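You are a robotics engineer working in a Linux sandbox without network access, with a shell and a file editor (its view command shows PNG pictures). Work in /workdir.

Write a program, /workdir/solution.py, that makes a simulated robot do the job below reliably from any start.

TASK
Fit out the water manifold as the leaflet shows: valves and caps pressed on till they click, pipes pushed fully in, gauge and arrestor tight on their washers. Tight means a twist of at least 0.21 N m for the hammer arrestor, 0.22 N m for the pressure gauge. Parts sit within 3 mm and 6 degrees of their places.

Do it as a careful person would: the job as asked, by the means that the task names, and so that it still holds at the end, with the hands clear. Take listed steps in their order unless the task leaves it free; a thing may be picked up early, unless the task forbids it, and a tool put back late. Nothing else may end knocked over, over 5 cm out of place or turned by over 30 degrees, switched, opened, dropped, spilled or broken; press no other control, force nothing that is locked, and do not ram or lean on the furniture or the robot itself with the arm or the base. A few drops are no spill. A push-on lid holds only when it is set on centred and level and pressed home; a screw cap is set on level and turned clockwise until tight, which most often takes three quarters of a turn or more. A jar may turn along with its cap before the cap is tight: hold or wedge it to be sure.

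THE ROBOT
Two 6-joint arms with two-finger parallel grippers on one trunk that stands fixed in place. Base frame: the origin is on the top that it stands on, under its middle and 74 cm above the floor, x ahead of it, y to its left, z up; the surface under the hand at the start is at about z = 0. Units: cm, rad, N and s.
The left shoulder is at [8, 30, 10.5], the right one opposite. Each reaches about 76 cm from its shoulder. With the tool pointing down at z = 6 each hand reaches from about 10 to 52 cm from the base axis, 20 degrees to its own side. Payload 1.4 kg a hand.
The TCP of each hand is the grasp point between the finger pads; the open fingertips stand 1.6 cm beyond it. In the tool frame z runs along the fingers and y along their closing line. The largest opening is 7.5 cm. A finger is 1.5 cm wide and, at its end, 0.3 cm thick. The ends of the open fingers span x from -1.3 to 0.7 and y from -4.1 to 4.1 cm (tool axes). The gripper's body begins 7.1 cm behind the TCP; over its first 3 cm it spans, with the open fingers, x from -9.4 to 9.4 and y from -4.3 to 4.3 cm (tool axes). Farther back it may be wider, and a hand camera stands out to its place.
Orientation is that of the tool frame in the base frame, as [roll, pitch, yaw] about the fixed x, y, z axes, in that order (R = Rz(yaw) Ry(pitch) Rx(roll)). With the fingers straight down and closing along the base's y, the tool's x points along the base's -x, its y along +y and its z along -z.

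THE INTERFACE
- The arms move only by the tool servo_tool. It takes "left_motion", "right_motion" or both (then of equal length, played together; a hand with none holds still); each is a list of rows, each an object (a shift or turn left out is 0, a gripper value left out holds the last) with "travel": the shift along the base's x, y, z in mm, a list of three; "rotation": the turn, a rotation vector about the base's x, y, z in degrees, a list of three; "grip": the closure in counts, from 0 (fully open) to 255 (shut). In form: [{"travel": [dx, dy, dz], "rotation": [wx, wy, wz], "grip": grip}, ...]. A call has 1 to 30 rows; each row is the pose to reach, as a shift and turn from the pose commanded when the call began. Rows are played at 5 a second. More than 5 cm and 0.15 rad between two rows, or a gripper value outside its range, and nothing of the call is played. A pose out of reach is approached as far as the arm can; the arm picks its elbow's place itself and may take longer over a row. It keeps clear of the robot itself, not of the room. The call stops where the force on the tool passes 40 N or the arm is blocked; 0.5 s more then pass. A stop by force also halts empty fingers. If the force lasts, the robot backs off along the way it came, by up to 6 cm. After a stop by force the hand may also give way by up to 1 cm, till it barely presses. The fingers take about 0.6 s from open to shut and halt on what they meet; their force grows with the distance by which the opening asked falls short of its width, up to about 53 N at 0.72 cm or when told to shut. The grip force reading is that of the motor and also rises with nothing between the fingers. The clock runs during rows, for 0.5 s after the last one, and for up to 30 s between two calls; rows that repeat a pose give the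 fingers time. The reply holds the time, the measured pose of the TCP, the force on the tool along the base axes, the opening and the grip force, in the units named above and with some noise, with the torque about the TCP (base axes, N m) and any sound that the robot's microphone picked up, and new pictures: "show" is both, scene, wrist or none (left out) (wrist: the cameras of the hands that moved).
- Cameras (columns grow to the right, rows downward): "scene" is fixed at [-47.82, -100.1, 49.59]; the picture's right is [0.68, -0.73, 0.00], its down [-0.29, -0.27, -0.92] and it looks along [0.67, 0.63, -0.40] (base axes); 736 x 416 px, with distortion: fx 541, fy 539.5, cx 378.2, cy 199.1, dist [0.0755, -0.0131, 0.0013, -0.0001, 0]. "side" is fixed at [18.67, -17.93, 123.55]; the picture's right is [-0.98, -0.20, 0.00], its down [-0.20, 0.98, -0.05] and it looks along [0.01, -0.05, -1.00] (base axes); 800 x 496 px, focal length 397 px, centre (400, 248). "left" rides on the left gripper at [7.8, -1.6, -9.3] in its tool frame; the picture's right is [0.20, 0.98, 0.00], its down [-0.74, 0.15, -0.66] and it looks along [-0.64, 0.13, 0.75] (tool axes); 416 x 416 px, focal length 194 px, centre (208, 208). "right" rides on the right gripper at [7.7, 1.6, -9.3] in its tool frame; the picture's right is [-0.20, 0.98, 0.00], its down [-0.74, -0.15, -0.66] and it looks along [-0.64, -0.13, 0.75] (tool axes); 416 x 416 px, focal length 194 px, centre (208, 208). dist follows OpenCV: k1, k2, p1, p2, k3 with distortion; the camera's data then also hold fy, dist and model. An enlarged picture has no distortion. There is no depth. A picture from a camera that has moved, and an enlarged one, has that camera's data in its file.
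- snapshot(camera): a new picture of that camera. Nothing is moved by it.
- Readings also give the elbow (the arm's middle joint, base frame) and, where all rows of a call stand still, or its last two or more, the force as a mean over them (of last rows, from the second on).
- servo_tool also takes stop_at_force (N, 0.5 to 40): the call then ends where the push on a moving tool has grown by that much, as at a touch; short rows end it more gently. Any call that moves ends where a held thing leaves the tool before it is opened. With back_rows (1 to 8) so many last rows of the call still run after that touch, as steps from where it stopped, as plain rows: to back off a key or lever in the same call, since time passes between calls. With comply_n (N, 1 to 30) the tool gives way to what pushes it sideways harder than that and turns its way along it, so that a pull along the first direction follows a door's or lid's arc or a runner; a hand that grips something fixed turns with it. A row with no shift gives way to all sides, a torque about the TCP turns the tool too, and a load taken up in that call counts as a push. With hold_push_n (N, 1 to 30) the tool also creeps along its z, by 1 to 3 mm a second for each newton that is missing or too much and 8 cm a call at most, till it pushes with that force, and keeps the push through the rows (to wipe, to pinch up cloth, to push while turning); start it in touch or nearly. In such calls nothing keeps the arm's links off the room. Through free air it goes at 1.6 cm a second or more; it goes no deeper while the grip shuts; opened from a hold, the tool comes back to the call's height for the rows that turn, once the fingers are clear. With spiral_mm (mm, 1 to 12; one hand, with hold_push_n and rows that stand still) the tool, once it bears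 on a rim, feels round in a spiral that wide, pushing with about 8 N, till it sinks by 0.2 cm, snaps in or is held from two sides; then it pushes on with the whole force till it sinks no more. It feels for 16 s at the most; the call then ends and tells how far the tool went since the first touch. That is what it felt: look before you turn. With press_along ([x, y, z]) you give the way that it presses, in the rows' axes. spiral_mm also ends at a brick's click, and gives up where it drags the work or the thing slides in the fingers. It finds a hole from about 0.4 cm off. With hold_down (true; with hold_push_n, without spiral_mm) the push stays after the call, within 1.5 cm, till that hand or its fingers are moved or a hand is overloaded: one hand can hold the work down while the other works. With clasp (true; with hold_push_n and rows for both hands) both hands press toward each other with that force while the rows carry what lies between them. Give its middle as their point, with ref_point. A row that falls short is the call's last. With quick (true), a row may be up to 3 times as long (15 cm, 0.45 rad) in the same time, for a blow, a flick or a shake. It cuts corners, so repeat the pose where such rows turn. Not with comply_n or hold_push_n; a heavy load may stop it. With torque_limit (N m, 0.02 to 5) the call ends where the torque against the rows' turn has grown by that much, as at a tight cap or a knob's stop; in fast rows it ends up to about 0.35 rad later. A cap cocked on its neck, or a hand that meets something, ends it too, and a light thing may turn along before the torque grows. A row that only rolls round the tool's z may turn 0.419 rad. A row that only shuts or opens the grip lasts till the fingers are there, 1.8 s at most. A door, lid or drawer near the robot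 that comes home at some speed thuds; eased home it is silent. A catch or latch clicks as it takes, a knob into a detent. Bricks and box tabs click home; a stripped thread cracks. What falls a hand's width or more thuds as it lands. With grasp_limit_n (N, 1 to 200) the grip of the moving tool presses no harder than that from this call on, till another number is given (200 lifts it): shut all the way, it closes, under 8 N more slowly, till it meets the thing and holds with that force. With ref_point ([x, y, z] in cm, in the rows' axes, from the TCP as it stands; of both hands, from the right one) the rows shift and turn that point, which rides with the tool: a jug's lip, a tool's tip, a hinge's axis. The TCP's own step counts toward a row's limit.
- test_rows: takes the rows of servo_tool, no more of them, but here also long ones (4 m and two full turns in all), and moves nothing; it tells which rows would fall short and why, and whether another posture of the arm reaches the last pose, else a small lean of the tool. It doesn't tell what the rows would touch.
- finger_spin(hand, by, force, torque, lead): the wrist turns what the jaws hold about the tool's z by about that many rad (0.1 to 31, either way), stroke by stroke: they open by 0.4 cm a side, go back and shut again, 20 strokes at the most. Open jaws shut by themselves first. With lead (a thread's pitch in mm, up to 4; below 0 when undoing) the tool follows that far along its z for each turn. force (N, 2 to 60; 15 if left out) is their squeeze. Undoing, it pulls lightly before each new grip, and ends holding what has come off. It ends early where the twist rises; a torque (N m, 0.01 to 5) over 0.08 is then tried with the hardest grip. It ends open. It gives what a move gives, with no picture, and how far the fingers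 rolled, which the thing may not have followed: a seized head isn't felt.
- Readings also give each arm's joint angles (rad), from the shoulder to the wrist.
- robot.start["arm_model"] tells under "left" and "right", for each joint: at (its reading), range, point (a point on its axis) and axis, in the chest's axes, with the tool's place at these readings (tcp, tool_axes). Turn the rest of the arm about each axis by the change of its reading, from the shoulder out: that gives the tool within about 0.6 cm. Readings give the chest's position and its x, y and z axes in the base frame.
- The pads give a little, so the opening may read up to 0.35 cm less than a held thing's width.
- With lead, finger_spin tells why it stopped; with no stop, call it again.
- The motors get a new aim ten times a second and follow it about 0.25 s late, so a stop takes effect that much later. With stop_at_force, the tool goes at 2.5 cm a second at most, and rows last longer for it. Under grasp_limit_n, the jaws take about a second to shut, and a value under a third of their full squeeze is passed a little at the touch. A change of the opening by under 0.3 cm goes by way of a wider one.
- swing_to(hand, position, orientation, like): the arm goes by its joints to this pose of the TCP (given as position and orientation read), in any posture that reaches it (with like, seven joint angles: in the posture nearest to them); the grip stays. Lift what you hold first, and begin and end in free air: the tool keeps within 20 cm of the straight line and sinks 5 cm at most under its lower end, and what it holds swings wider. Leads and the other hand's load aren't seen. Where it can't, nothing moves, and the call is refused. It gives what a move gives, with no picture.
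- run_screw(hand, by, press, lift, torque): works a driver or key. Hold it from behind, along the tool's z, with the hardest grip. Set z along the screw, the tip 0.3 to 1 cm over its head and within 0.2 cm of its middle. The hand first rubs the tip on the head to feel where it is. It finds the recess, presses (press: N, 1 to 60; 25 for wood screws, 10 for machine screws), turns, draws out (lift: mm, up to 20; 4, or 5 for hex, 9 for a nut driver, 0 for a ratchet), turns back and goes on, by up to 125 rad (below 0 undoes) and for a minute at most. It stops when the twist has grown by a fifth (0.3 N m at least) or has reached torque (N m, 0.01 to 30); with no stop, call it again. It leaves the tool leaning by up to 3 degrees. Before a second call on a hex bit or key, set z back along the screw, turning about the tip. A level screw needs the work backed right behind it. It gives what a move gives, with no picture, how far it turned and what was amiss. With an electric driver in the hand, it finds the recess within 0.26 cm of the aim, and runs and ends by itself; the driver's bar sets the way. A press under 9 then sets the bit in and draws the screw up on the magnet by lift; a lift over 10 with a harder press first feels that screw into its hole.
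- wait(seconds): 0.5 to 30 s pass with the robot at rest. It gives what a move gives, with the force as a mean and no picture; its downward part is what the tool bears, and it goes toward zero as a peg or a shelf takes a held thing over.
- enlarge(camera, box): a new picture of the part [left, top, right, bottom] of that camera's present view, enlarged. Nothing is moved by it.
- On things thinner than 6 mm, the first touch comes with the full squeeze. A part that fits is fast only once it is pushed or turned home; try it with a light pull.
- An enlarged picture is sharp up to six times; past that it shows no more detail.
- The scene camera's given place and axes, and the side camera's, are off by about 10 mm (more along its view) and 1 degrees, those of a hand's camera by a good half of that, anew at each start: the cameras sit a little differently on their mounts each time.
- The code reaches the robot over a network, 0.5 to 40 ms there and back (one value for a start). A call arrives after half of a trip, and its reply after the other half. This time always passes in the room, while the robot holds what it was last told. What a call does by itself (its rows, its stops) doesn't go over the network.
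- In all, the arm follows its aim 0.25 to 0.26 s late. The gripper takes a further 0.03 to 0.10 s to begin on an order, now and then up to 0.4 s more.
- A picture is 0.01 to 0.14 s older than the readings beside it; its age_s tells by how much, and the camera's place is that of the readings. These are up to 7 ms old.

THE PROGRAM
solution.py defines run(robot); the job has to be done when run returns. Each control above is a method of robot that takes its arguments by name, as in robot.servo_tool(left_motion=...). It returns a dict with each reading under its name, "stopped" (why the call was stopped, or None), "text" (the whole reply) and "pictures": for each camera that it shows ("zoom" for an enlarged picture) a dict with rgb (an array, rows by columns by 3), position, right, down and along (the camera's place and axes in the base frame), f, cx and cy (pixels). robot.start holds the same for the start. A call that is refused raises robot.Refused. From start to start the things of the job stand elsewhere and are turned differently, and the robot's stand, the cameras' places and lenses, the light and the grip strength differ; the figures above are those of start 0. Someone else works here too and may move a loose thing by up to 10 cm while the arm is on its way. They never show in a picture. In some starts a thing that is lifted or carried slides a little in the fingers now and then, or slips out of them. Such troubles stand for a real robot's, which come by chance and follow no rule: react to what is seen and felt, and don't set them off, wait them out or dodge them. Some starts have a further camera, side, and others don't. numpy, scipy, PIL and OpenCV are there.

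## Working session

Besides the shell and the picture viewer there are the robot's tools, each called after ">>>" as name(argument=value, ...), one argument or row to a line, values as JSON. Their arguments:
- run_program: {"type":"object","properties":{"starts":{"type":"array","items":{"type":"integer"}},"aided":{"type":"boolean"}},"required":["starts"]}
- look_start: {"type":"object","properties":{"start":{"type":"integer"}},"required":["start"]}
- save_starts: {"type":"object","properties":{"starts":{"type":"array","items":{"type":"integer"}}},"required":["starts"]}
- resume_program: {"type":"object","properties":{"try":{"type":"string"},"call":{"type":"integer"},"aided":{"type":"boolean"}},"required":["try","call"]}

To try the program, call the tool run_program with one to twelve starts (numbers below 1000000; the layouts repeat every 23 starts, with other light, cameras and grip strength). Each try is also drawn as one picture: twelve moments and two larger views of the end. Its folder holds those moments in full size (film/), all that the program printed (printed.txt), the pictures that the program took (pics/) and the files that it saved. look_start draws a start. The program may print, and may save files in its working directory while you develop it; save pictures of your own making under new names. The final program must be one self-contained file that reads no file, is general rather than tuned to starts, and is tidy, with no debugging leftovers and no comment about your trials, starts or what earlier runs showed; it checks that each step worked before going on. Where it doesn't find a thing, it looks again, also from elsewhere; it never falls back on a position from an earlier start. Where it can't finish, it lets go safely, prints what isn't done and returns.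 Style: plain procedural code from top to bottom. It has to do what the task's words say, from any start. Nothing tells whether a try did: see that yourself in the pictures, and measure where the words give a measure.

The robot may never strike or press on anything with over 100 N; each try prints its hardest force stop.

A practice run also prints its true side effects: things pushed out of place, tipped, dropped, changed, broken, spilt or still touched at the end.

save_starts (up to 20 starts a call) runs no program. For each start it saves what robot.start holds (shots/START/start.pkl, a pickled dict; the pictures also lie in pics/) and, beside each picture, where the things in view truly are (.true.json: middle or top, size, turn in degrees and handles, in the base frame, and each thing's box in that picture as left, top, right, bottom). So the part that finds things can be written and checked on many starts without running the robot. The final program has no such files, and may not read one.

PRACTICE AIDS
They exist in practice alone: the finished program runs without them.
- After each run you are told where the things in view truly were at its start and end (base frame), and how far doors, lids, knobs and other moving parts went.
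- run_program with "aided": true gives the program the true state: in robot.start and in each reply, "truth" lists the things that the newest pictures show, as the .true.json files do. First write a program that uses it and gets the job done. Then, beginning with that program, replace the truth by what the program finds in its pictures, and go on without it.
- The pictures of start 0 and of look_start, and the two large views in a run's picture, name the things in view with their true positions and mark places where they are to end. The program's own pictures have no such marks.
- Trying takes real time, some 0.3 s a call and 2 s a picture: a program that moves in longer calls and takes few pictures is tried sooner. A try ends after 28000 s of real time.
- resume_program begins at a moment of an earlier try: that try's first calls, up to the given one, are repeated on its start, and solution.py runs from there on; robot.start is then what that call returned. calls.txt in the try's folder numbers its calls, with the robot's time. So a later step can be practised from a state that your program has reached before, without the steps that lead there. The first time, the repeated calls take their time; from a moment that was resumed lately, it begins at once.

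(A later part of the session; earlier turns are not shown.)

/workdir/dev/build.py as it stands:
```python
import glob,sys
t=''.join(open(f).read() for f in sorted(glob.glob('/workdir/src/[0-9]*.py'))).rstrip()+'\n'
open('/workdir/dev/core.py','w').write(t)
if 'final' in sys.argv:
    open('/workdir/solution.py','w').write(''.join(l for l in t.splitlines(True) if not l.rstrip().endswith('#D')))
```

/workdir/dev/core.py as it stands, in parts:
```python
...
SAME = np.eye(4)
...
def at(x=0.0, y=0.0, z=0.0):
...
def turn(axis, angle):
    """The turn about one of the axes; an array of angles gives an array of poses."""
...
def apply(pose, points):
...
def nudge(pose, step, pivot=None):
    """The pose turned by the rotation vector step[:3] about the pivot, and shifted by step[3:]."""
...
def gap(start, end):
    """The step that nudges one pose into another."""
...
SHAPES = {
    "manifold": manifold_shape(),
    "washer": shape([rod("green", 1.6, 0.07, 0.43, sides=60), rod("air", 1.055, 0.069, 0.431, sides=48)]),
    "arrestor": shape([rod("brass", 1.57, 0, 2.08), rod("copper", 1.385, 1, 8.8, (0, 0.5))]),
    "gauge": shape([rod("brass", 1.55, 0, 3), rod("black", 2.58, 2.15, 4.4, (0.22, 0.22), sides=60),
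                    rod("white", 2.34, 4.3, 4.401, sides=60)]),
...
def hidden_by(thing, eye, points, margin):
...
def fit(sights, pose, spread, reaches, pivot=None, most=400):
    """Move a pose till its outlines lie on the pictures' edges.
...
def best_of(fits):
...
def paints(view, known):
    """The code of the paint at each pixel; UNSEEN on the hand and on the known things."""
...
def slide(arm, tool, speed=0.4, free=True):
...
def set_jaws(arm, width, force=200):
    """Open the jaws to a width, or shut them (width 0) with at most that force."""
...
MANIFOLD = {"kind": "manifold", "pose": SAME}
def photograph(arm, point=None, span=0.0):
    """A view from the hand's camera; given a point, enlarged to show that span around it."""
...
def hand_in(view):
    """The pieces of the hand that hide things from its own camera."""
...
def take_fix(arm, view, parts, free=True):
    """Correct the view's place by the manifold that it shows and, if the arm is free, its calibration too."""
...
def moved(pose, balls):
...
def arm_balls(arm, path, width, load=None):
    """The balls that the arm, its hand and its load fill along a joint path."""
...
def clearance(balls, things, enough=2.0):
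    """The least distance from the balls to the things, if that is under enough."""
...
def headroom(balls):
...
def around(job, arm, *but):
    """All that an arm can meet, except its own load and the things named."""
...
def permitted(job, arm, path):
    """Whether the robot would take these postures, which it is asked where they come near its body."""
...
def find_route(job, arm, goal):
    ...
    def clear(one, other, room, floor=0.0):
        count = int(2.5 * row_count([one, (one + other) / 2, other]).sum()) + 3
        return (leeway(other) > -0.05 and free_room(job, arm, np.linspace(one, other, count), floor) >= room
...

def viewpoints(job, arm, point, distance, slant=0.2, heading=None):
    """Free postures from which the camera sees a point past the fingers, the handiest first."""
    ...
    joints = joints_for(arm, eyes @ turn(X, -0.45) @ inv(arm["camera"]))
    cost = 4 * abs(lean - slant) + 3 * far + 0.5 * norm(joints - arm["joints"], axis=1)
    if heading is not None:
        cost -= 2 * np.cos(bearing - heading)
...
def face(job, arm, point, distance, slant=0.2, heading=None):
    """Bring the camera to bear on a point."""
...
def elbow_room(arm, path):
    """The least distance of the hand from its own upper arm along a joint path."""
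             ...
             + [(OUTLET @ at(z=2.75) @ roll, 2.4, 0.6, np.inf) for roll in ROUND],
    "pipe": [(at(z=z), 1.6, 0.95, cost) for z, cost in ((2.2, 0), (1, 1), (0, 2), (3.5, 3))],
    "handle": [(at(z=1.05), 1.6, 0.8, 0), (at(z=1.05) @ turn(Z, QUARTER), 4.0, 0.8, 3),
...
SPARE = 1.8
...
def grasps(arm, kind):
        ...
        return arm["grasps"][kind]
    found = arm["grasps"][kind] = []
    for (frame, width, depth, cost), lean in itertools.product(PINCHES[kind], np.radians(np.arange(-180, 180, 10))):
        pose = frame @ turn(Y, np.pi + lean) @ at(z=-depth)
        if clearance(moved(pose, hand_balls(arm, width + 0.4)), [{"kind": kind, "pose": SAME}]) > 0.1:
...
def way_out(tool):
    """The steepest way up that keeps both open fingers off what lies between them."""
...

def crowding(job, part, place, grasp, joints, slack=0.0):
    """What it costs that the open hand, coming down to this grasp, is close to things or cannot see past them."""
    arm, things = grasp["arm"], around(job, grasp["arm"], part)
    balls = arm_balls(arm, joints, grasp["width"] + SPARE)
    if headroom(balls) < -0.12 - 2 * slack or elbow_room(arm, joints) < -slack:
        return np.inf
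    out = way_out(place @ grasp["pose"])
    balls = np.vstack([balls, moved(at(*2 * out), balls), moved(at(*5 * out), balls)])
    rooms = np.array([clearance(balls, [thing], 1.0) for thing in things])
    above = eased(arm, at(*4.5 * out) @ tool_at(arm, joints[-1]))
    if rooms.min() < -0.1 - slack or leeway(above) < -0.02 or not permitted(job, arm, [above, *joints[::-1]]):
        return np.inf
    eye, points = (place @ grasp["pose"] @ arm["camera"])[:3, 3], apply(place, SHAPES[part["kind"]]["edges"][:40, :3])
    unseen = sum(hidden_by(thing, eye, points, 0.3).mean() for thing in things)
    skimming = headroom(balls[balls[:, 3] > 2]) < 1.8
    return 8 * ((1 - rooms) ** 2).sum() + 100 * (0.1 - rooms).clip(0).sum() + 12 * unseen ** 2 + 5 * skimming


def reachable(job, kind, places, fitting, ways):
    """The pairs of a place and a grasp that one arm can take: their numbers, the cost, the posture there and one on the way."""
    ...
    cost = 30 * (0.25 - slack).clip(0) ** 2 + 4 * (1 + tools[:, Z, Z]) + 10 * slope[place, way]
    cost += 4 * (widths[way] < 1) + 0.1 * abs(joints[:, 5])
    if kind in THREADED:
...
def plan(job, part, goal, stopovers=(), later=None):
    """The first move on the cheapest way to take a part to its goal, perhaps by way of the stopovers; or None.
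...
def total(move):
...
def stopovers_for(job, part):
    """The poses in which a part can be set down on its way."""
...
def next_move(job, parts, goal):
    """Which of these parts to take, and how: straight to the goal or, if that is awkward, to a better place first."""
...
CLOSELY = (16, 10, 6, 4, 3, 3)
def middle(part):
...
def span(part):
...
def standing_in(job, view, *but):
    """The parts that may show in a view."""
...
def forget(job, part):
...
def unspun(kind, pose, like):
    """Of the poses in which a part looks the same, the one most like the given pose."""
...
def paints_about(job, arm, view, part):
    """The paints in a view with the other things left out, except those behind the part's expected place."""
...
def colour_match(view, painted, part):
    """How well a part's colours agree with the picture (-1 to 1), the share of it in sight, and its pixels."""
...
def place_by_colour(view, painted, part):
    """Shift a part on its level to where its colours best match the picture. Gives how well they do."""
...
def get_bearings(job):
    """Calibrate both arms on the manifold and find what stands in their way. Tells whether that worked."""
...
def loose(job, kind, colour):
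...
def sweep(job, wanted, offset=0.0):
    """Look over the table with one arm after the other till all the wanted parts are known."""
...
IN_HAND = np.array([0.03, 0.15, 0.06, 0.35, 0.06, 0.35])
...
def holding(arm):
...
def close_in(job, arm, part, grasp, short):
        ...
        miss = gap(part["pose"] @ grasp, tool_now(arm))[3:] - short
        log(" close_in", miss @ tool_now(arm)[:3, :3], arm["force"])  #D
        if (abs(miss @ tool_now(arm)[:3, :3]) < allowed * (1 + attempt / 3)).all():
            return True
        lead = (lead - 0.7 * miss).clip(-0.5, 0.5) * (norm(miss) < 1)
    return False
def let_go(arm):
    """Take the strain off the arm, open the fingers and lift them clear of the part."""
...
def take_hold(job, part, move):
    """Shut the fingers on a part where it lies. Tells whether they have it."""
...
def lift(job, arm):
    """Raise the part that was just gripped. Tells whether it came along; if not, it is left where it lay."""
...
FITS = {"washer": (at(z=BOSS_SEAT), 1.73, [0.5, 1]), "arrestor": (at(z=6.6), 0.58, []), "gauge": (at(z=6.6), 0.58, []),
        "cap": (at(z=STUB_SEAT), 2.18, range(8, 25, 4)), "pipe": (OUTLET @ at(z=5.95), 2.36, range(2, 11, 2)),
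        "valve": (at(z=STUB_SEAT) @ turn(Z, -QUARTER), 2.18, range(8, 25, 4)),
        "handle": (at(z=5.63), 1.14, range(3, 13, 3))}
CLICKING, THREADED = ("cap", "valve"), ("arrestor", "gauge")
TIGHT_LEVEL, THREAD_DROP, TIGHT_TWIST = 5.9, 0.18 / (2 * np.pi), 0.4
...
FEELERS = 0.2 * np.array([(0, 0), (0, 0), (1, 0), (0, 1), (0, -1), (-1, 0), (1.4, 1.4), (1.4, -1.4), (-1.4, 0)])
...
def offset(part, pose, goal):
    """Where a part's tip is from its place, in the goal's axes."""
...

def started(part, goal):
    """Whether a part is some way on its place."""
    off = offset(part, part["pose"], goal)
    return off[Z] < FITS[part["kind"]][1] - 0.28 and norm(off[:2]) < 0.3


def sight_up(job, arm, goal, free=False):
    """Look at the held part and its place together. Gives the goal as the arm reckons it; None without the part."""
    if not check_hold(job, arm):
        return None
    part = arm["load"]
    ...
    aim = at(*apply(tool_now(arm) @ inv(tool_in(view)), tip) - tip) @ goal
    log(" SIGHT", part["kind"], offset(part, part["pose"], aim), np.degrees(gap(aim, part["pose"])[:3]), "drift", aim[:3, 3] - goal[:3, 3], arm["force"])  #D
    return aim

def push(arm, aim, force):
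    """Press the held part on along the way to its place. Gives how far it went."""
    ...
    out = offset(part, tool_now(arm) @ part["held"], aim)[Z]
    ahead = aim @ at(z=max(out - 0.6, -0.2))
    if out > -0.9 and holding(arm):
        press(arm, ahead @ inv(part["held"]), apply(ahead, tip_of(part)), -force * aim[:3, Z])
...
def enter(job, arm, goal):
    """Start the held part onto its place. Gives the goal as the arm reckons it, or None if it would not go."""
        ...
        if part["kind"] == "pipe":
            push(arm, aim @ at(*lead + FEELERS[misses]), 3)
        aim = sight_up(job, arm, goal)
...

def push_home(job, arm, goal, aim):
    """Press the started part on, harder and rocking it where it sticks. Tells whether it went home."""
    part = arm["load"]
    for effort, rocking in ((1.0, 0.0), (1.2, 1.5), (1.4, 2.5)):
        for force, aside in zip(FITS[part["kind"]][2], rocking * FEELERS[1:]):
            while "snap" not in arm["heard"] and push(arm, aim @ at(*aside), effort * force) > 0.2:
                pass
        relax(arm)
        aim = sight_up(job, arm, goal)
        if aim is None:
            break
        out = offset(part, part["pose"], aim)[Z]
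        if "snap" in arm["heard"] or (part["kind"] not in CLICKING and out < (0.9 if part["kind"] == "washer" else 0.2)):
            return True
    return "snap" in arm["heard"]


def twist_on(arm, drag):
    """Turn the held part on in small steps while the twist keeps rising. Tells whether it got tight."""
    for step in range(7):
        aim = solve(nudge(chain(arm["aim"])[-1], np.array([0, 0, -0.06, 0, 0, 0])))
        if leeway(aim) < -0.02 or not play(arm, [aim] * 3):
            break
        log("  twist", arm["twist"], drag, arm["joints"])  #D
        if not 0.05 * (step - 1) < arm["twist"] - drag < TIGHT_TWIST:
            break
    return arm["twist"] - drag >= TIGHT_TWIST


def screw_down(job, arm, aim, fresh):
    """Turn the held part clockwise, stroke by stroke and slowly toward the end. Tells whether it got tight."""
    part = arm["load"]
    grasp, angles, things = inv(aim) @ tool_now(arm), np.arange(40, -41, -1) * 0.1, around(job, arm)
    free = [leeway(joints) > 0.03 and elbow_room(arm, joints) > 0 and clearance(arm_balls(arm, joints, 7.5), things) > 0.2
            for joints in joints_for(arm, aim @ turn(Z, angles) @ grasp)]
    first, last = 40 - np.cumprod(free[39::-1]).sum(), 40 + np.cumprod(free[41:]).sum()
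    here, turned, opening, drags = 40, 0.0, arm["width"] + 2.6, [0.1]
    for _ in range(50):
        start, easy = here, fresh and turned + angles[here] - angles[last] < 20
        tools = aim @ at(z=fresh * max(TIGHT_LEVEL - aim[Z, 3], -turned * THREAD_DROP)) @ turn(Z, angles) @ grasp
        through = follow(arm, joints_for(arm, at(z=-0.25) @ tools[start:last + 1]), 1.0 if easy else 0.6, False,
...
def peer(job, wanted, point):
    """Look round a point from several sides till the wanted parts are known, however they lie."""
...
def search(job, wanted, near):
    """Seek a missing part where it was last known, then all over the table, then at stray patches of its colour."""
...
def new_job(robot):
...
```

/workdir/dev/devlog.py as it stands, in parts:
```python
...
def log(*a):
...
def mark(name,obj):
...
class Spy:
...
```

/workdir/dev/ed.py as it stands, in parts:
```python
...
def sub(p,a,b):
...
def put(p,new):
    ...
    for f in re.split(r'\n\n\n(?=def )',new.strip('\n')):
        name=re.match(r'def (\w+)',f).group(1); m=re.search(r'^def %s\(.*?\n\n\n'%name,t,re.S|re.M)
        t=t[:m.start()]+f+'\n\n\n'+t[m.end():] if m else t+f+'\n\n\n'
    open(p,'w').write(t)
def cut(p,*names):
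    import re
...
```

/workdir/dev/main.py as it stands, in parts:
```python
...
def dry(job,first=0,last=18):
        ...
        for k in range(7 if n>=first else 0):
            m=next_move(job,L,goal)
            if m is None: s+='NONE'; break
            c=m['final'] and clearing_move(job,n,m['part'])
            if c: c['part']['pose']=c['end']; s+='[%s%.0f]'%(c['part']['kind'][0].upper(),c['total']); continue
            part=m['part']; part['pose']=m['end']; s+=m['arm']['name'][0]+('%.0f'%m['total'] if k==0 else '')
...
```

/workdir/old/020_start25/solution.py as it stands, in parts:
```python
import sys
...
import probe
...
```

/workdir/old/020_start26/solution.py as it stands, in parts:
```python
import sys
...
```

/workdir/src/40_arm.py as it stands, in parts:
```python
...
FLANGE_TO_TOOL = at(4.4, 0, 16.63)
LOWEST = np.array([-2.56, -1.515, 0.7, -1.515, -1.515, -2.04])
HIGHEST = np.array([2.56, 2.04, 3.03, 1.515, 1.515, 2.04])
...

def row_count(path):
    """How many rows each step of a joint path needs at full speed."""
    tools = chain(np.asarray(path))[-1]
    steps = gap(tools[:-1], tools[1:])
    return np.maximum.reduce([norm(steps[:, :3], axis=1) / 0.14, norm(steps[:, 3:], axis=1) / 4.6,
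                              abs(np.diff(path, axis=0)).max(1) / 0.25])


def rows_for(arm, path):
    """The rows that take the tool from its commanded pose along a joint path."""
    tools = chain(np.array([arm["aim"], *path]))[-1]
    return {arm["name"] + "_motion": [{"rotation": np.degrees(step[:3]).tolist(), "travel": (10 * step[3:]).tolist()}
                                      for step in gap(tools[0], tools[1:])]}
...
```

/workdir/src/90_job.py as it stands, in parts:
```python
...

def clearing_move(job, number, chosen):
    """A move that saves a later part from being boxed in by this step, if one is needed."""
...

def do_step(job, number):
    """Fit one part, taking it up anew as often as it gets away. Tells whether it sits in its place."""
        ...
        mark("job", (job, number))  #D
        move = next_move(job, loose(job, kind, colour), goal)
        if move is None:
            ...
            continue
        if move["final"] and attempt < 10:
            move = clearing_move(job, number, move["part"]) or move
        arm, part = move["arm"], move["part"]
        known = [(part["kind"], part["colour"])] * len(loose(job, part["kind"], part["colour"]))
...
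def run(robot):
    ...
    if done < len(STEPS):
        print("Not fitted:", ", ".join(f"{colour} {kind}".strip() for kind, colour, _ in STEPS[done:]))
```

```bash
cd /workdir; rm -rf runs/028*
cat > /tmp/e3.py <<'EOF'
import sys; sys.path.insert(0,'/workdir/dev')
from ed import *
sub(40,"-1.515, 0.7, -1.515","-1.515, 0.52, -1.515")
put(40,'''
def row_count(path):
    """How many rows each step of a joint path needs at full speed.

    A nearly straight elbow has to move slowly, or the hand strays from its readings.
    """
    path = np.asarray(path)
    tools = chain(path)[-1]
    steps = gap(tools[:-1], tools[1:])
    return np.maximum.reduce([norm(steps[:, :3], axis=1) / 0.14, norm(steps[:, 3:], axis=1) / 4.6,
                              abs(np.diff(path, axis=0)).max(1) / 0.25, abs(np.diff(18 / (path[:, 2] - 0.1)))])
''')
sub(60,'''    cost = 4 * abs(lean - slant) + 3 * far + 0.5 * norm(joints - arm["joints"], axis=1)
''','''    cost = 4 * abs(lean - slant) + 3 * far + 0.5 * norm(joints - arm["joints"], axis=1) + outstretched(joints)
''')
sub(60,'''def viewpoints(''','''def outstretched(joints):
    """What it costs that the arm is nearly straight or swung far round."""
    return 8 * (1 - joints[:, 2]).clip(0) + 8 * (abs(joints[:, 0]) - 1.8).clip(0)


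def viewpoints(''')
sub(60,"count = int(2.5 * row_count([one, (one + other) / 2, other]).sum()) + 3","count = int(abs(other - one) @ (35, 25, 15, 12, 12, 6)) + 3")
sub(65,"cost += 4 * (widths[way] < 1) + 0.1 * abs(joints[:, 5])","cost += 4 * (widths[way] < 1) + 0.1 * abs(joints[:, 5]) + outstretched(joints)")
sub(65,"((2.2, 0), (1, 1), (0, 2), (3.5, 3))","((2.2, 0), (1, 1), (0, 2), (3.5, 3), (-0.8, 4))")
put(65,'''
def crowding(job, part, place, grasp, joints, slack=0.0):
    """What it costs that the open hand, coming down to this grasp, is close to things or cannot see past them."""
    arm, things = grasp["arm"], around(job, grasp["arm"], part)
    balls, folded = arm_balls(arm, joints, grasp["width"] + SPARE), elbow_room(arm, joints)
    if headroom(balls) < -0.12 - 2 * slack or folded < -slack:
        return np.inf
    out = way_out(place @ grasp["pose"])
    balls = np.vstack([balls, moved(at(*2 * out), balls), moved(at(*5 * out), balls)])
    rooms = np.array([clearance(balls, [thing], 1.0) for thing in things])
    above = eased(arm, at(*4.5 * out) @ tool_at(arm, joints[-1]))
    if rooms.min() < -0.1 - slack or leeway(above) < -0.02 or not permitted(job, arm, [above, *joints[::-1]]):
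        return np.inf
    eye, points = (place @ grasp["pose"] @ arm["camera"])[:3, 3], apply(place, SHAPES[part["kind"]]["edges"][:40, :3])
    unseen = sum(hidden_by(thing, eye, points, 0.3).mean() for thing in things)
    skimming = headroom(balls[balls[:, 3] > 2]) < 1.8
    return (8 * ((1 - rooms) ** 2).sum() + 100 * (0.1 - rooms).clip(0).sum() + 12 * max(1.2 - folded, 0)
            + 20 * unseen ** 2 + 5 * skimming)
''')
put(78,'''
def check_place(job, arm, part, steady=False):
    """Look closely at a part and correct its pose. Tells whether it is there.

    A steady part has just been measured, and is taken to have moved only where the picture plainly shows it.
    """
    view = photograph(arm, middle(part), span(part))
    painted, spread = paints_about(job, arm, view, part), part["spread"]
    sights = [(view, part["kind"], SAME, hand_in(view) + [MANIFOLD] + standing_in(job, view, part))]
    shifted, fits = dict(part), []
    place_by_colour(view, painted, shifted)
    for guess, share, favour in [(part, 1, 1), (shifted, 1, 1)] + [(part, 1 / 6, 1.25)] * steady:
        if (abs(middle(guess) - middle(part)) < 6 * spread[3:]).all():
            pose, score, _ = fit(sights, guess["pose"], share * spread, CLOSELY, middle(guess))
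            pose = unspun(part["kind"], pose, part["pose"])
            agreement = colour_match(view, painted, dict(part, pose=pose))[0]
            log("    guess", view["id"], score, agreement, gap(part["pose"], pose)[3:])  #D
            if agreement >= 0 and score > (0.12 if agreement > 0.8 else 0.22):
                fits.append((pose, favour * score))
    log(" check_place", part["kind"], view["id"], *([best_of(fits)[1], gap(part["pose"], best_of(fits)[0]) * ([57.3] * 3 + [1] * 3), best_of(fits)[0][:3, 3]] if fits else ["NO"]))  #D
    mark("fit%04d" % view["id"], (view["eye"], part["kind"], best_of(fits)[0] if fits else part["pose"]))  #D
    if fits:
        part["pose"] = best_of(fits)[0]
    return bool(fits)


def check_hold(job, arm, free=True):
    """Measure how the part sits between the fingers, where it may have slid. Tells whether it is there.

    A part that is not free is partly hidden by what it touches, so the last measurement then counts for more.
    """
    if not holding(arm):
        log("LOST")  #D
        return False
    part, tool = arm["load"], tool_now(arm)
    part["pose"] = tool @ part["held"]
    view = photograph(arm, middle(part), span(part))
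    others = [dict(thing, pose=inv(tool) @ thing["pose"]) for thing in [MANIFOLD] + standing_in(job, view, part)]
    view["eye"] = arm["camera"]
    sights, pivot = [(view, part["kind"], SAME, hand_in(view) + others)], np.zeros(3)
    before, share, favour = (part["gripped"], 0.3, 1.25) if free else (part["held"], 0.08, 1.6)
    held, score, _ = best_of(fit(sights, before, share * IN_HAND, CLOSELY[skip:], pivot) for skip in (0, 2))
    fits = [fit(sights, part["held"], IN_HAND, CLOSELY, pivot)]
    for enough, shifts, depths in ((0.42, (-0.5, 0, 0.5), (-0.4, 0.6)), (0.35, (-1.2, 0, 1.2), (0, 1.3))):
        if max(score, best_of(fits)[1]) < enough:
            fits += [fit(sights, at(x, 0, z) @ turn(Y, swing) @ part["held"], IN_HAND, CLOSELY, pivot, 250)
                     for x, z, swing in itertools.product(shifts, depths, np.multiply(shifts, 0.55))]
    if arm["width"] < 1:
        fits += [fit(sights, part["held"] @ turn(Z, spin), IN_HAND.clip(0.1), CLOSELY, pivot, 250)
                 for spin in np.linspace(-0.8, 0.8, 7)]
    slid, better, _ = best_of(fits)
    first = score  #D
    if better > favour * score:
        held, score = slid, better
        part["gripped"] = unspun(part["kind"], slid, part["held"])
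    held = unspun(part["kind"], held, part["held"])
    log(" check_hold", part["kind"], view["id"], first, better, "SLID" if score == better else "", gap(part["held"], held) * ([57.3] * 3 + [1] * 3), held[:3, 3], arm["width"])  #D
    mark("fit%04d" % view["id"], (view["eye"], part["kind"], held))  #D
    mark("hold%04d" % view["id"], (dict(part), others))  #D
    if score < 0.2:
        return False
    part["held"], part["pose"] = held, tool @ held
    return True
''')
put(80,'''
def started(part, goal):
    """Whether a part is some way on its place. The deeper it is, the less it matters how central it looks."""
    off = offset(part, part["pose"], goal)
    deep = FITS[part["kind"]][1] - 0.28 - off[Z]
    return deep > 0 and norm(off[:2]) < min(0.3 + 2 * deep, 0.8)
''')
sub(80,"    if not check_hold(job, arm):\n        return None","    if not check_hold(job, arm, free):\n        return None")
sub(80,'''    log(" SIGHT"''','''    log(" SIGHT"''')
sub(80,'''arm["force"])  #D
    return aim
''','''arm["force"])  #D
    aside = offset(part, part["pose"], aim)[:2]
    return aim @ at(*aside - aside.clip(-0.1, 0.1)) if started(part, aim) else aim
''')
sub(80,"    ahead = aim @ at(z=max(out - 0.6, -0.2))\n",'''    # A pipe may catch in its fitting where it halts, so it goes home in one stroke.
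    ahead = aim @ at(z=-0.2 if home and part["kind"] == "pipe" else max(out - 0.6, -0.2))
''')
sub(80,"def push(arm, aim, force):","def push(arm, aim, force, home=True):")
sub(80,"FEELERS[misses]), 3)","FEELERS[misses]), 3, False)")
sub(80,"2.36, range(2, 11, 2))","2.36, range(4, 11, 2))")
put(80,'''
def push_home(job, arm, goal, aim):
    """Press the started part on, harder and rocking it where it sticks. Tells whether it went home."""
    part = arm["load"]
    kind = part["kind"]
    for effort, rocking in ((1.0, 0.0), (1.2, 1.5), (1.4, 2.5)):
        for force, aside in zip(FITS[kind][2], rocking * (0.3 if kind == "pipe" else 1) * FEELERS[1:]):
            for _ in range(8):
                if "snap" in arm["heard"] or push(arm, aim @ at(*aside), effort * force) <= 0.2:
                    break
        relax(arm)
        aim = sight_up(job, arm, goal)
        if aim is None or "snap" in arm["heard"]:
            break
        if kind not in CLICKING and offset(part, part["pose"], aim)[Z] < (0.9 if kind == "washer" else 0.17):
            return True
    return "snap" in arm["heard"]


def in_place(job, arm, part, goal):
    """Look at a part that has been let go on its place. Gives how far it stands out; infinity if it isn't there."""
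    view, axis = photograph(arm, apply(goal, SHAPES[part["kind"]]["middle"]), 20), abs(goal[:3, Z])
    part.update(pose=goal, spread=np.r_[0.01 + 0.1 * axis, 0.05 + 0.5 * axis])
    take_fix(arm, view, standing_in(job, view))
    sights = [(view, part["kind"], SAME, hand_in(view) + [MANIFOLD] + standing_in(job, view, part))]
    fits = [fit(sights, goal @ at(z=out), part["spread"], CLOSELY) for out in (0, 0.6, 1.2, 1.8)]
    pose, score, _ = fits[0] if fits[0][1] > best_of(fits)[1] - 0.1 else best_of(fits)
    step = gap(goal, unspun(part["kind"], pose, goal))
    out = 0.0 if "snap" in arm["heard"] else max(step[3:] @ goal[:3, Z], 0)
    part["pose"] = nudge(goal, step * np.r_[axis, 0, 0, 0]) @ at(z=out * (out > 0.18))
    agreement = colour_match(view, paints(view, []), part)[0]
    log(" IN PLACE", part["kind"], view["id"], fits[0][1], score, agreement, step * ([57.3] * 3 + [1] * 3))  #D
    mark("fit%04d" % view["id"], (view["eye"], part["kind"], pose))  #D
    return out if agreement > 0.1 else np.inf


def mount(job, move):
    """Fit the held part at the move's end and let go of it. Tells whether it is seen to sit there."""
    arm, goal = move["arm"], move["end"]
    part, arm["heard"] = arm["load"], ""
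    threaded, aim = part["kind"] in THREADED, enter(job, arm, goal)
    if aim is None:
        job["setbacks"].append(goal @ inv(part["held"]))
        return False
    for attempt in range(3):
        if attempt and not take_hold(job, part, dict(move, start=part["pose"])):
            break
        done = screw_down(job, arm, aim, attempt == 0) if threaded else push_home(job, arm, goal, aim)
        let_go(arm)
        out = in_place(job, arm, part, at(z=threaded * (TIGHT_LEVEL - goal[Z, 3])) @ goal)
        if done and out < (0.45 if part["kind"] == "pipe" else 0.3):
            return True
        if part["kind"] not in CLICKING + THREADED and out < 0.12 * (1 + attempt):
            return True
    return False
''')
EOF
python /tmp/e3.py; python dev/build.py; grep -h "IN PLACE" runs/025*/log.txt | sed -E 's/ +/ /g; s/\[ /[/' | awk '{print $5,$8,$9,$13,$14,$15}' | grep -E "washer|handle" | sort -k1,1 -k6,6n | awk '{a[$1]=a[$1]" "$6} END{for(k in a) print k,a[k]}' | tr -d ']'; grep -h -B3 "IN PLACE handle" runs/025*/log.txt | head -0; for f in runs/025*/log.txt; do grep -E "SIGHT handle|IN PLACE handle" $f | grep -B1 "IN PLACE" | grep SIGHT | sed -E 's/.*handle \[([^]]*)\].*/\1/' | awk '{printf "%s ",$3}'; done
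```

```text
washer  -0.19 -0.17 -0.17 -0.15 -0.14 -0.13 -0.13 -0.09 -0.08 -0.07 -0.06 -0.05 -0.04 -0.04 -0.03 -0.03 -0.02 -0.01 0. 0.01 0.05
handle  -0.18 -0.1 -0.1 -0.08 -0.08 -0.07 -0.06 -0.05 -0.04 -0.04 -0.04 -0.03 -0.01 -0. 0.03
-0.07 -0.12 -0.08 0.21 -0.08 -0.02 -0.02 -0.03 -0.05 -0.04 -0.09 -0.09 -0.06 -0. -0.01 
```

```bash
cd /workdir; python - <<'EOF'
import glob,re
for d in sorted(glob.glob('runs/025_start*')):
    on=False;o=''
    for l in open(d+'/log.txt'):
        w=l.split()
        if 'STEP' in l:
            if o: print(d[-2:],o[:230])
            on='pipe' in l; o=''
        if on and len(w)>3 and w[2] in('push','SIGHT'):
            v=re.search(r'\[([^]]*)\]',l)[1].split(); o+=(' S' if w[2]=='SIGHT' else ' %.0f:'%float(w[3]))+'%.1f'%float(v[2])
EOF
```

```text
23  S3.2 3:2.1 S2.3 3:1.6 S1.5 2:0.6 2:-0.0 2:-0.0 4:-0.1 6:-0.1 8:-0.1 10:-0.2 S-0.0
23  S2.4 3:1.9 S2.1 3:0.5 S0.5 3:2.2 S2.3 3:2.3 S2.3 3:2.1 S2.1 3:2.4 S2.3 3:2.4 S2.4 3:2.4 S2.4
26  S3.1 3:1.1 S1.3 2:0.1 2:0.0 4:-0.0 6:-0.1 8:-0.2 10:-0.2 S0.0
26  S3.1 3:0.9 S0.9 2:-0.0 2:-0.1 4:-0.2 6:-0.3 8:-0.3 10:-0.3 S-0.0
26  S3.1 3:2.0 S2.1 3:2.3 S2.3 3:2.1 S2.1 3:0.7 S0.6 2:-0.1 2:-0.1 4:-0.1 6:-0.2 8:-0.2 10:-0.3 S-0.0
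26  S3.1 3:1.9 S2.1 3:2.3 S2.4 3:1.4 S1.4 2:0.6 2:-0.0 2:0.0 4:-0.1 6:-0.1 8:-0.2 10:-0.2 S-0.1 2:0.0 2:0.0 4:-0.0 6:-0.1 8:-0.1 10:-0.2 S-0.1 2:0.1 4:-0.0 6:-0.1 8:-0.1 10:-0.2 S-0.0
28  S3.2 3:2.1 S2.2 3:0.9 S0.8 2:-0.1 2:-0.1 4:-0.1 6:-0.2 8:-0.2 10:-0.2 S-0.0
28  S2.4 3:1.3 S1.5 2:0.5 2:0.4 4:0.3 6:0.3 8:0.2 10:0.2 S0.4 2:0.2 2:0.2 5:0.1 7:0.0 10:-0.0 12:-0.1 S0.3 3:0.2 6:0.1 8:0.0 11:-0.0 14:-0.1 S0.3 2:0.6 4:0.5 6:0.4 8:0.3 10:0.3 S0.2 2:0.1 5:0.0 7:-0.0 10:-0.1 12:-0.1 S0.2 3:0.1 6:-0.
39  S3.0 3:2.1 S2.3 3:2.2 S2.2 3:0.8 S0.8 2:-0.0 2:-0.0 4:-0.1 6:-0.2 8:-0.2 10:-0.3 S-0.0
39  S3.2 3:0.7 S0.8 2:-0.1 2:-0.1 4:-0.2 6:-0.2 8:-0.3 10:-0.3 S-0.1
39  S2.8 3:0.6 S0.7 2:-0.1 2:-0.1 4:-0.2 6:-0.2 8:-0.3 10:-0.4 S-0.1
39  S3.0 3:1.4 S1.6 3:2.3 S2.3 3:2.4 S2.3 3:2.3 S2.3 3:2.4 S2.3 3:2.3 S2.3 3:1.9 S1.9 3:2.3 S2.3 3:2.4 S2.4 3:2.4 S2.3 3:1.3 S1.2 3:2.3 S2.4
39  S2.7 3:1.4 S1.6 2:0.5 2:-0.1 2:-0.1 4:-0.1 6:-0.2 8:-0.2 10:-0.3 S-0.1
43  S3.1 3:0.9 S1.0 2:-0.0 2:-0.2 4:-0.2 6:-0.3 8:-0.3 10:-0.4 S-0.1
43  S3.0 3:1.6 S1.7 3:2.4 S2.4 3:2.4 S2.4 3:2.4 S2.4 3:2.4 S2.4 3:2.4 S2.4 3:2.4 S2.4 3:2.4 S2.4 3:2.4 S2.4 3:2.4 S2.4 3:2.4 S2.4
43  S3.1 3:1.0 S1.0 2:0.2 2:-0.1 2:-0.1 4:-0.2 6:-0.3 8:-0.3 10:-0.4 S-0.1
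43  S3.1 3:0.8 S0.9 2:-0.1 2:-0.1 4:-0.2 6:-0.2 8:-0.3 10:-0.3 S-0.1
43  S2.9 3:1.2 S1.4 2:0.6 2:-0.0 2:-0.0 4:-0.1 6:-0.2 8:-0.2 10:-0.3 S0.0
44  S3.1 3:2.0 S2.1 3:1.1 S1.1 2:0.1 2:-0.0 4:-0.1 6:-0.1 8:-0.2 10:-0.3 S0.0
44  S3.1 3:2.2 S2.3 3:0.8 S0.7 2:-0.1 2:-0.1 4:-0.2 6:-0.2 8:-0.3 10:-0.3 S-0.1
44  S3.1 3:2.1 S2.3 3:2.4 S2.4 3:0.8 S0.8 2:-0.0 2:-0.1 4:-0.1 6:-0.2 8:-0.2 10:-0.3 S-0.0
44  S3.0 3:2.1 S2.3 3:2.1 S2.1 3:1.5 S1.5 2:0.6 2:0.0 2:-0.0 4:-0.1 6:-0.1 8:-0.2 10:-0.2 S-0.0
```

```bash
cd /workdir; cat > /tmp/e4.py <<'EOF'
import sys; sys.path.insert(0,'/workdir/dev')
from ed import *
sub(80,'if home and part["kind"]','if part["kind"]')
sub(80,"def push(arm, aim, force, home=True):","def push(arm, aim, force):")
sub(80,"FEELERS[misses]), 3, False)","FEELERS[misses]), 2)")
sub(80,"range(4, 11, 2))","range(4, 11, 3))")
put(90,'''
def last_turn(part):
    return max(k for k, step in enumerate(STEPS) if step[:2] == (part["kind"], part["colour"]))


def parking_move(job, number, part):
    """A move that sets a part aside, to a place from which it can be taken when its turn comes."""
    later = foreseen(job, number, last_turn(part))
    return plan(job, part, goal_of(job, last_turn(part)), stopovers_for(later, part), later)


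def bystanders(job, number, points, distance):
    """The loose parts for later steps that lie near these points."""
    return [part for part in job["parts"] if not part["fitted"] and last_turn(part) > number
            and min(norm(points - middle(part), axis=1)) < distance]


def clearing_move(job, number, chosen):
    """A move that saves a later part from being boxed in by this step, if one is needed."""
    soon = foreseen(job, number, number + 1)
    for part in bystanders(job, number, [middle(soon["parts"][-1])], 20):
        if_left = 0 if part is chosen else total(next_move(soon, [part], goal_of(job, last_turn(part))))
        move = parking_move(job, number, part) if if_left > 14 else None
        if total(move) + 2 < if_left:
            log("CLEAR", part["kind"], middle(part), if_left, total(move))  #D
            return move
    return None


def unblocking_move(job, number, awkward):
    """A move that takes another part out of this step's way, if that makes the step much less awkward."""
    wanted, goal = loose(job, *STEPS[number][:2]), goal_of(job, number)
    for part in bystanders(job, number, [goal[:3, 3], *map(middle, wanted)], 16):
        without = dict(job)
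        forget(without, part)
        if_gone = total(next_move(without, loose(without, *STEPS[number][:2]), goal))
        move = parking_move(job, number, part) if if_gone + 5 < awkward else None
        if total(move) < awkward + 6:
            log("CLEAR unblock", part["kind"], middle(part), awkward, if_gone, total(move))  #D
            return move
    return None


def choose_move(job, number, tidy):
    """The next move toward a step, or None. It may be one that tidies another part away first."""
    wanted = loose(job, *STEPS[number][:2])
    move = next_move(job, wanted, goal_of(job, number))
    if tidy and wanted and total(move) > 14:
        move = unblocking_move(job, number, total(move)) or move
    if tidy and move and move["final"]:
        move = clearing_move(job, number, move["part"]) or move
    return move
''')
t=open(F(90)).read()
import re
def grab(name):
    global t
    m=re.search(r'^def %s\(.*?\n\n\n'%name,t,re.S|re.M); t=t[:m.start()]+t[m.end():]; return m[0]
t=t.replace('STEPS[done:]))\ndef','STEPS[done:]))\n\n\ndef')
b=''.join(grab(n) for n in ('last_turn','parking_move','bystanders','clearing_move','unblocking_move','choose_move'))
t=t.replace('def do_step(',b+'def do_step(')
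t=t.replace('move = next_move(job, loose(job, kind, colour), goal)','move = choose_move(job, number, attempt < 10)').replace('''        if move["final"] and attempt < 10:
            move = clearing_move(job, number, move["part"]) or move
''','')
open(F(90),'w').write(t)
sub('/workdir/dev/main.py','''            m=next_move(job,L,goal)
            if m is None: s+='NONE'; break
            c=m['final'] and clearing_move(job,n,m['part'])
''','''            m=choose_move(job,n,True)
            if m is None: s+='NONE'; break
            c=all(m['part'] is not p for p in L) and m
''')
sub(65,'''np.radians(np.arange(-180, 180, 10))):''','''leans):''')
sub(65,'''    found = arm["grasps"][kind] = []
''','''    found = arm["grasps"][kind] = []
    leans = np.radians(np.arange(-180, 180, 5 if kind in ("washer", "pipe") else 10))
''')
EOF
python /tmp/e4.py; python dev/build.py; tail -22 src/90_job.py; time dev/dryall 0 22
```

```text
            search(job, known, near)
        elif kind != "washer" and started(part, goal):
            break
    return False


def new_job(robot):
    return {"arms": [new_arm(robot, "right"), new_arm(robot, "left")], "fixtures": [MANIFOLD], "parts": [],
            "setbacks": [], "hints": []}


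def run(robot):
    job, done = new_job(robot), 0
    if get_bearings(job):
        sweep(job, [step[:2] for step in STEPS])
        while done < len(STEPS) and do_step(job, done):
            done += 1
        travel(job, job["arms"][0], parked(job["arms"][0]))
    if done < len(STEPS):
        print("Not fitted:", ", ".join(f"{colour} {kind}".strip() for kind, colour, _ in STEPS[done:]))
Still running in the background as job /tmp/bash_jobs.1000/2ff5ed20cf3f (pid 25720).
```

```bash
cd /workdir; for f in runs/025*/log.txt runs/019*/log.txt; do grep -H -B3 -A2 "left the tool" $f | sed -E 's/ +/ /g' | cut -c6-200; done; grep -H SLID runs/025*/log.txt | sed -E 's/ +/ /g' | cut -c15-160 | head -40; cat v/d1.txt v/d2.txt
```

```text
025_start37/log.txt- 427 427.6 follow 5 miss [-0. 0. 7. -9. 2. -1.] way [-0. -0. -1. 1. -0. -0.] lag [ 4. 5. 9. 10. 8. 6.] [ 4.2 -0.7 -0.4] 0.01
025_start37/log.txt- 428 427.6 check_hold gauge 142 0.134 0.23 SLID [ 1.64 15.27 -0.04 1.6 -0.19 0.99] [ 1.55 -0.18 4.51] 5.07
025_start37/log.txt- 428 427.6 travel right [-0.74 0.12 1.6 1.15 -0.01 0.08] [2.16 5.36 0.65]
025_start37/log.txt: 429 430.8 >> servo_tool heard: thud | stopped in row 10 (right hand): the held thing left the tool; the commanded pose is now the measured one
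025_start37/log.txt- 429 430.8 ERROR travel
025_start37/log.txt- 430 432.5 follow 5 miss [ 1. 12. -17. 8. 0. 0.] way [-0. 1. -1. 1. -0. 0.] lag [ 4. 5. 9. 11. 7. 6.] [-4.7 2.1 -3.7] 0.01
025_start38/log.txt- 847 850.2 check_place valve 259 0.518 0.127 [-0.01 0.02 -0.3 0.02 -0.02 -0.02] [ 16.57 -35.86 -0.04]
025_start38/log.txt- 847 850.2 close_in [0.16 0.05 0.06] [ 1.9 -1. 2. ]
025_start38/log.txt- 848 851.6 shut 2.72
025_start38/log.txt: 849 853.7 >> servo_tool stopped in row 6 (right hand): the held thing left the tool; the commanded pose is now the measured one
025_start38/log.txt- 852 858.6 follow 8 miss [ 1. 1. 26. -9. -1. 4.] way [ 0. 1. -1. 1. 0. 0.] lag [4. 6. 8. 9. 9. 7.] [-3.6 2. -1.5] 0.09
025_start38/log.txt- 853 858.6 check_place valve 260 0.086 -0.377 [-0.01 -0. -3.85 -3.75 1.72 0.15] [ 12.93 -34. 3.8 ]
025_start45/log.txt- 546 487.1 check_place gauge 159 0.594 0.912 [-0.05 0. 0. 0.04 -0.01 0.03] [-7.81 4.88 -0.03]
025_start45/log.txt- 546 487.1 close_in [ 0.03 -0.01 -0.1 ] [ 0.9 -1.3 0.9]
025_start45/log.txt- 547 489.1 shut 5.07
025_start45/log.txt: 548 491.5 >> servo_tool stopped in row 6 (right hand): the held thing left the tool; the commanded pose is now the measured one
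025_start45/log.txt- 551 495.9 follow 5 miss [ 2. -6. 10. -6. 1. -1.] way [-0. -1. -1. 1. 0. -0.] lag [ 3. 6. 9. 11. 9. 8.] [-0.4 -0.7 -2.2] 0.01
025_start45/log.txt- 552 495.9 check_place gauge 160 0.102 -0.154 [-0. -0.01 -0. 3.81 -0.21 0.21] [-3.94 4.73 3.58]
23/log.txt: 295 168.6 check_hold washer 112 0.41 0.637 SLID [-1.95 0.48 -0.01 -0.03 -0.01 -0.32] [-0.08 -0. 1.18] 3.01
23/log.txt: 335 223.0 check_hold washer 132 0.474 0.616 SLID [-0.44 0.61 -0.01 0.08 0.01 -0.09] [ 0.09 -0.01 1.12] 3.07
23/log.txt: 968 925.8 check_hold pipe 294 0.594 0.761 SLID [ 0.09 -5.78 -0.58 -0. -0.02 0.05] [-0.09 -0.02 0.9 ] 1.46
28/log.txt:1233 1052.2 check_hold pipe 285 0.066 0.185 SLID [ -0.11 -24.12 -0.06 0.16 0.02 -0.09] [-0.41 -0. 0.7 ] 1.74
37/log.txt: 250 176.8 check_hold washer 110 0.283 0.537 SLID [ 0.13 1.51 0. -0.03 -0.02 0.44] [-0.15 -0.03 1.61] 3.07
37/log.txt: 333 237.7 check_hold arrestor 131 0.494 0.624 SLID [ 0.34 0.06 -0.12 -0.09 0.02 -0.07] [1.11 0.05 3.62] 2.66
37/log.txt: 428 427.6 check_hold gauge 142 0.134 0.23 SLID [ 1.64 15.27 -0.04 1.6 -0.19 0.99] [ 1.55 -0.18 4.51] 5.07
38/log.txt: 285 179.1 check_hold washer 119 0.246 0.556 SLID [ 0.15 2.78 0.01 0.14 0.02 -0.17] [0.07 0.01 1.13] 3.0
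39/log.txt: 220 188.8 check_hold washer 108 0.361 0.47 SLID [ 1. 0.13 -0.53 0.02 -0.01 -0.02] [ 0.05 -0.01 1.34] 3.08
39/log.txt: 351 287.4 check_hold washer 168 0.256 0.364 SLID [ 2.37 -1.29 -1.97 0.1 -0.01 0.05] [ 0.07 -0.01 1.04] 2.99
39/log.txt: 363 301.9 check_hold washer 173 0.277 0.459 SLID [ 0.2 -2.64 -0.36 -0.4 -0.04 0.53] [-0.33 -0.05 1.56] 2.99
39/log.txt:1067 1251.5 check_hold pipe 389 0.216 0.429 SLID [ 0.84 -5.85 1.56 -0.38 -0.06 -0.03] [-2.53 -0.04 1.7 ] 1.45
39/log.txt:1069 1254.4 check_hold pipe 390 0.431 0.631 SLID [-0.28 -5.4 -0.91 -0.41 0.02 0.12] [-2.94 -0.02 1.82] 1.45
39/log.txt:1108 1298.7 check_hold handle 403 0.333 0.428 SLID [ 0.03 -5.21 -0.26 0.15 0.01 -0.36] [0.38 0. 1.43] 3.92
43/log.txt: 266 168.6 check_hold washer 98 0.291 0.377 SLID [ 0.34 -2.08 -0.17 -0.22 -0.04 0.3 ] [-0.16 -0.03 1.42] 2.96
43/log.txt: 276 179.7 check_hold washer 102 0.381 0.606 SLID [ 0.02 1.92 -0.02 -0.5 -0.03 0.58] [-0.66 -0.06 1.98] 3.0
43/log.txt: 345 219.3 check_hold washer 117 0.274 0.673 SLID [-0.08 1.25 -0. 0.05 0. -0.06] [-0.13 0. 1.15] 3.0
43/log.txt: 960 955.2 check_hold pipe 250 0.653 0.871 SLID [-0.03 -1.81 0.22 -0.08 0.03 0.17] [1.89 0.07 1.84] 1.44
43/log.txt:1235 1172.8 check_hold pipe 308 0.715 0.902 SLID [ 0.01 -1.66 0.18 -0.05 0.03 0.15] [3.41 0.09 1. ] 1.44
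45/log.txt: 514 466.7 check_hold gauge 152 0.131 0.187 SLID [ 0.47 -4.44 -0.09 -0.58 -0.09 0.52] [-0.06 -0.09 3.73] 5.02
L0 0:r9(22s) 1:r10(11s) 4:r3 5:r3 6:r2(10s) 7:r0 8:r6r 9:r13r 10:r4 11:r22(35s) 12:r5 13:r4 14:r2 15:l8r 16:r2 17:r2
L2 0:r9(13s) 1:r9(10s) 4:r2 5:r3 6:r3 7:r0 8:r2 9:r3 10:r4 11:r4 12:r6 13:r5 14:r4 15:r9r 16:r8 17:r8
L4 0:r9(12s) 1:r9 4:r3 5:r3 6:r3 7:r7 8:r7r 9:r9r 10:r4 11:r4 12:r7 13:r5 14:r2 15:r11 16:r2 17:r8r
L6 0:r9(26s) 1:r10(8s) 4:r2 5:r3 6:r2 7:r7r 8:r8r 9:r15r 10:r4 11:r22(71s) 12:r5 13:r4 14:r2 15:r3 16:r2 17:r7
L8 0:r9(14s) 1:r9(15s) 4:r3(11s) 5:r4 6:r4 7:r4 8:r6r 9:r8r 10:r4 11:r5 12:r6 13:r4 14:r5 15:r11 16:r2 17:l8r
L10 0:r9(15s) 1:r9(12s) 4:r2 5:r3 6:r3 7:r1 8:r7 9:r7r 10:r4 11:r4 12:r6 13:r4 14:r2 15:l8r 16:r2 17:r8r
L12 0:r9(14s) 1:r9(11s) 4:r3(9s) 5:r3 6:r5 7:r3 8:r7r 9:r9r 10:r4 11:r4 12:r6 13:r5 14:r2 15:r10r 16:r2 17:l8r
L14 0:r9(13s) 1:r9(12s) 4:r3 5:r3 6:r3 7:r2 8:r9 9:r10r 10:r4 11:l12 12:r6 13:r4 14:r2 15:l12r 16:r3 17:r3
L1 0:r9(14s) 1:r9(9s) 4:r2 5:r3 6:r3 7:r0 8:r7r 9:r17r 10:r4 11:r4 12:r9 13:l10r 14:r2 15:r7 16:r3 17:r4
L3 0:r9(16s) 1:r9(9s) 4:r2 5:r5 6:r3 7:r0 8:r4 9:r7r 10:[H8]r(14s) 11:l12 12:r7 13:r9 14:r4 15:r5 16:r2 17:NONE
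L5 0:r9(26s) 1:r10 4:r2(21s) 5:r15(13s) 6:r5(11s) 7:r5 8:r7r 9:r9r 10:r4(23s) 11:r22(36s) 12:r5 13:r4 14:r2 15:r11 16:r3 17:r4
L7 0:r9(17s) 1:r9(11s) 4:r3 5:r3 6:r3 7:r4 8:r6r 9:r19r 10:r4 11:r4 12:r6 13:r4 14:r5 15:r9 16:r8 17:l8r
L9 0:r19(55s) 1:r24(13s) 4:r2 5:[V15]r 6:[H20]r 7:r1 8:r7r 9:r13r 10:r4 11:r4 12:r4 13:r11 14:r2 15:r4 16:r3 17:r14
L11 0:r9(14s) 1:r9(8s) 4:r2 5:r3 6:r3 7:r1 8:r1 9:r8r 10:r4 11:r4 12:r6 13:r4 14:r2 15:r8 16:r2 17:r9
L13 0:r9(26s) 1:r9 2:[P11]r(22s) 3:MISSING 4:r3 5:MISSING 6:r3 7:r2 8:r6r 9:r18r 10:r4 11:r6 12:r6 13:r4 14:r4 15:r5 16:r2 17:r2
```

```bash
cd /workdir; cat > solution.py <<'EOF'
import sys
sys.path.insert(0,'/workdir/dev')
import main,core,devlog
from core import *
def run(robot):
    robot=devlog.Spy(robot); job=new_job(robot); assert get_bearings(job); sweep(job,[s[:2] for s in STEPS])
    rng=np.random.default_rng(); used=[]
    for n in (4,14,3,5,16,6,15,2,17,7):
        kind,colour,_=STEPS[n]; L=[p for p in loose(job,kind,colour) if all(p is not u for u in used)]
        move=next_move(job,L,goal_of(job,n))
        if not move: continue
        arm,part=move['arm'],move['part']; known=[(kind,colour)]*len(loose(job,kind,colour)); old=list(job['parts'])
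        if not (take_hold(job,part,move) and lift(job,arm)): continue
        t=tool_now(arm); slide(arm,nudge(t,np.r_[rng.normal(0,.25,2),0,0,0,rng.uniform(0,9)]),1)
        set_jaws(arm,7.5); let_go(arm); near=middle(part); forget(job,part); log('DROP',kind,near)
        peer(job,known,near)
        new=[p for p in loose(job,kind,colour) if all(p is not o for o in old)]; used+=new
        ids=[]
        for h in (0,2.1,4.2):
            if new and face(job,arm,middle(new[0]),16,0.7,h): ids.append(photograph(arm,middle(new[0]),9)['id']); mark('fit%04d'%ids[-1],(tool_now(arm)@arm['camera'],kind,new[0]['pose']))
            if new and kind not in('cap','handle'): break
        log('REFOUND',kind,ids,[(middle(p),p['pose'][Z,:3]) for p in new]); mark('job',(job,n))
EOF
cat dev/why.py; sleep 200; cat /tmp/bash_jobs.1000/2ff5ed20cf3f/std*
```

```text
import sys; sys.path.insert(0,'/workdir/dev')
from dry import *
def why(job,part,pose=None,top=8):
    pose=part['pose'] if pose is None else pose; kind=part['kind']; R=[]
    for arm in job['arms']:
        things=around(job,arm,part)
        for g in grasps(arm,kind):
            for pl in pose@ALIKE[kind]:
                T=pl@g['pose']; q=joints_for(arm,T)
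                if leeway(q)<-.1 or T[2,2]>-.2 or abs(T[2,1])>.3: continue
                b=arm_balls(arm,q,g['width']+SPARE); h=headroom(b); o=way_out(T); b=np.vstack([b,moved(at(*2*o),b),moved(at(*5*o),b)])
                r=[(clearance(b,[t],3),t['kind']) for t in things]+[(h,'floor'),(elbow_room(arm,q),'elbow'),(10*(leeway(q)-.04),'limit')]
                r.sort(); R.append((r[0][0]+.01*r[1][0],arm['name'],g['width'],g['depth'],[(round(float(a),2),k) for a,k in r[:3]],q.round(2)))
    R.sort(key=lambda r:-r[0])
    for r in R[:top]: print(*r[1:])
if __name__=='__main__':
    job=load(sys.argv[1]); M=show.truth(int(sys.argv[1].split('start')[-1]))[0]; xy=np.array(list(map(float,sys.argv[2:4])))
    part=min(job['parts'],key=lambda p:norm(apply(M,middle(p))[:2]-xy)); print(part['kind'],(M@part['pose'])[:3,3],[(M@nudge(a['stand'],a['trim'][:6]))[:3,3] for a in job['arms']]); why(job,part)
            search(job, known, near)
        elif kind != "washer" and started(part, goal):
            break
    return False


def new_job(robot):
    return {"arms": [new_arm(robot, "right"), new_arm(robot, "left")], "fixtures": [MANIFOLD], "parts": [],
            "setbacks": [], "hints": []}


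def run(robot):
    job, done = new_job(robot), 0
    if get_bearings(job):
        sweep(job, [step[:2] for step in STEPS])
        while done < len(STEPS) and do_step(job, done):
            done += 1
        travel(job, job["arms"][0], parked(job["arms"][0]))
    if done < len(STEPS):
        print("Not fitted:", ", ".join(f"{colour} {kind}".strip() for kind, colour, _ in STEPS[done:]))
```

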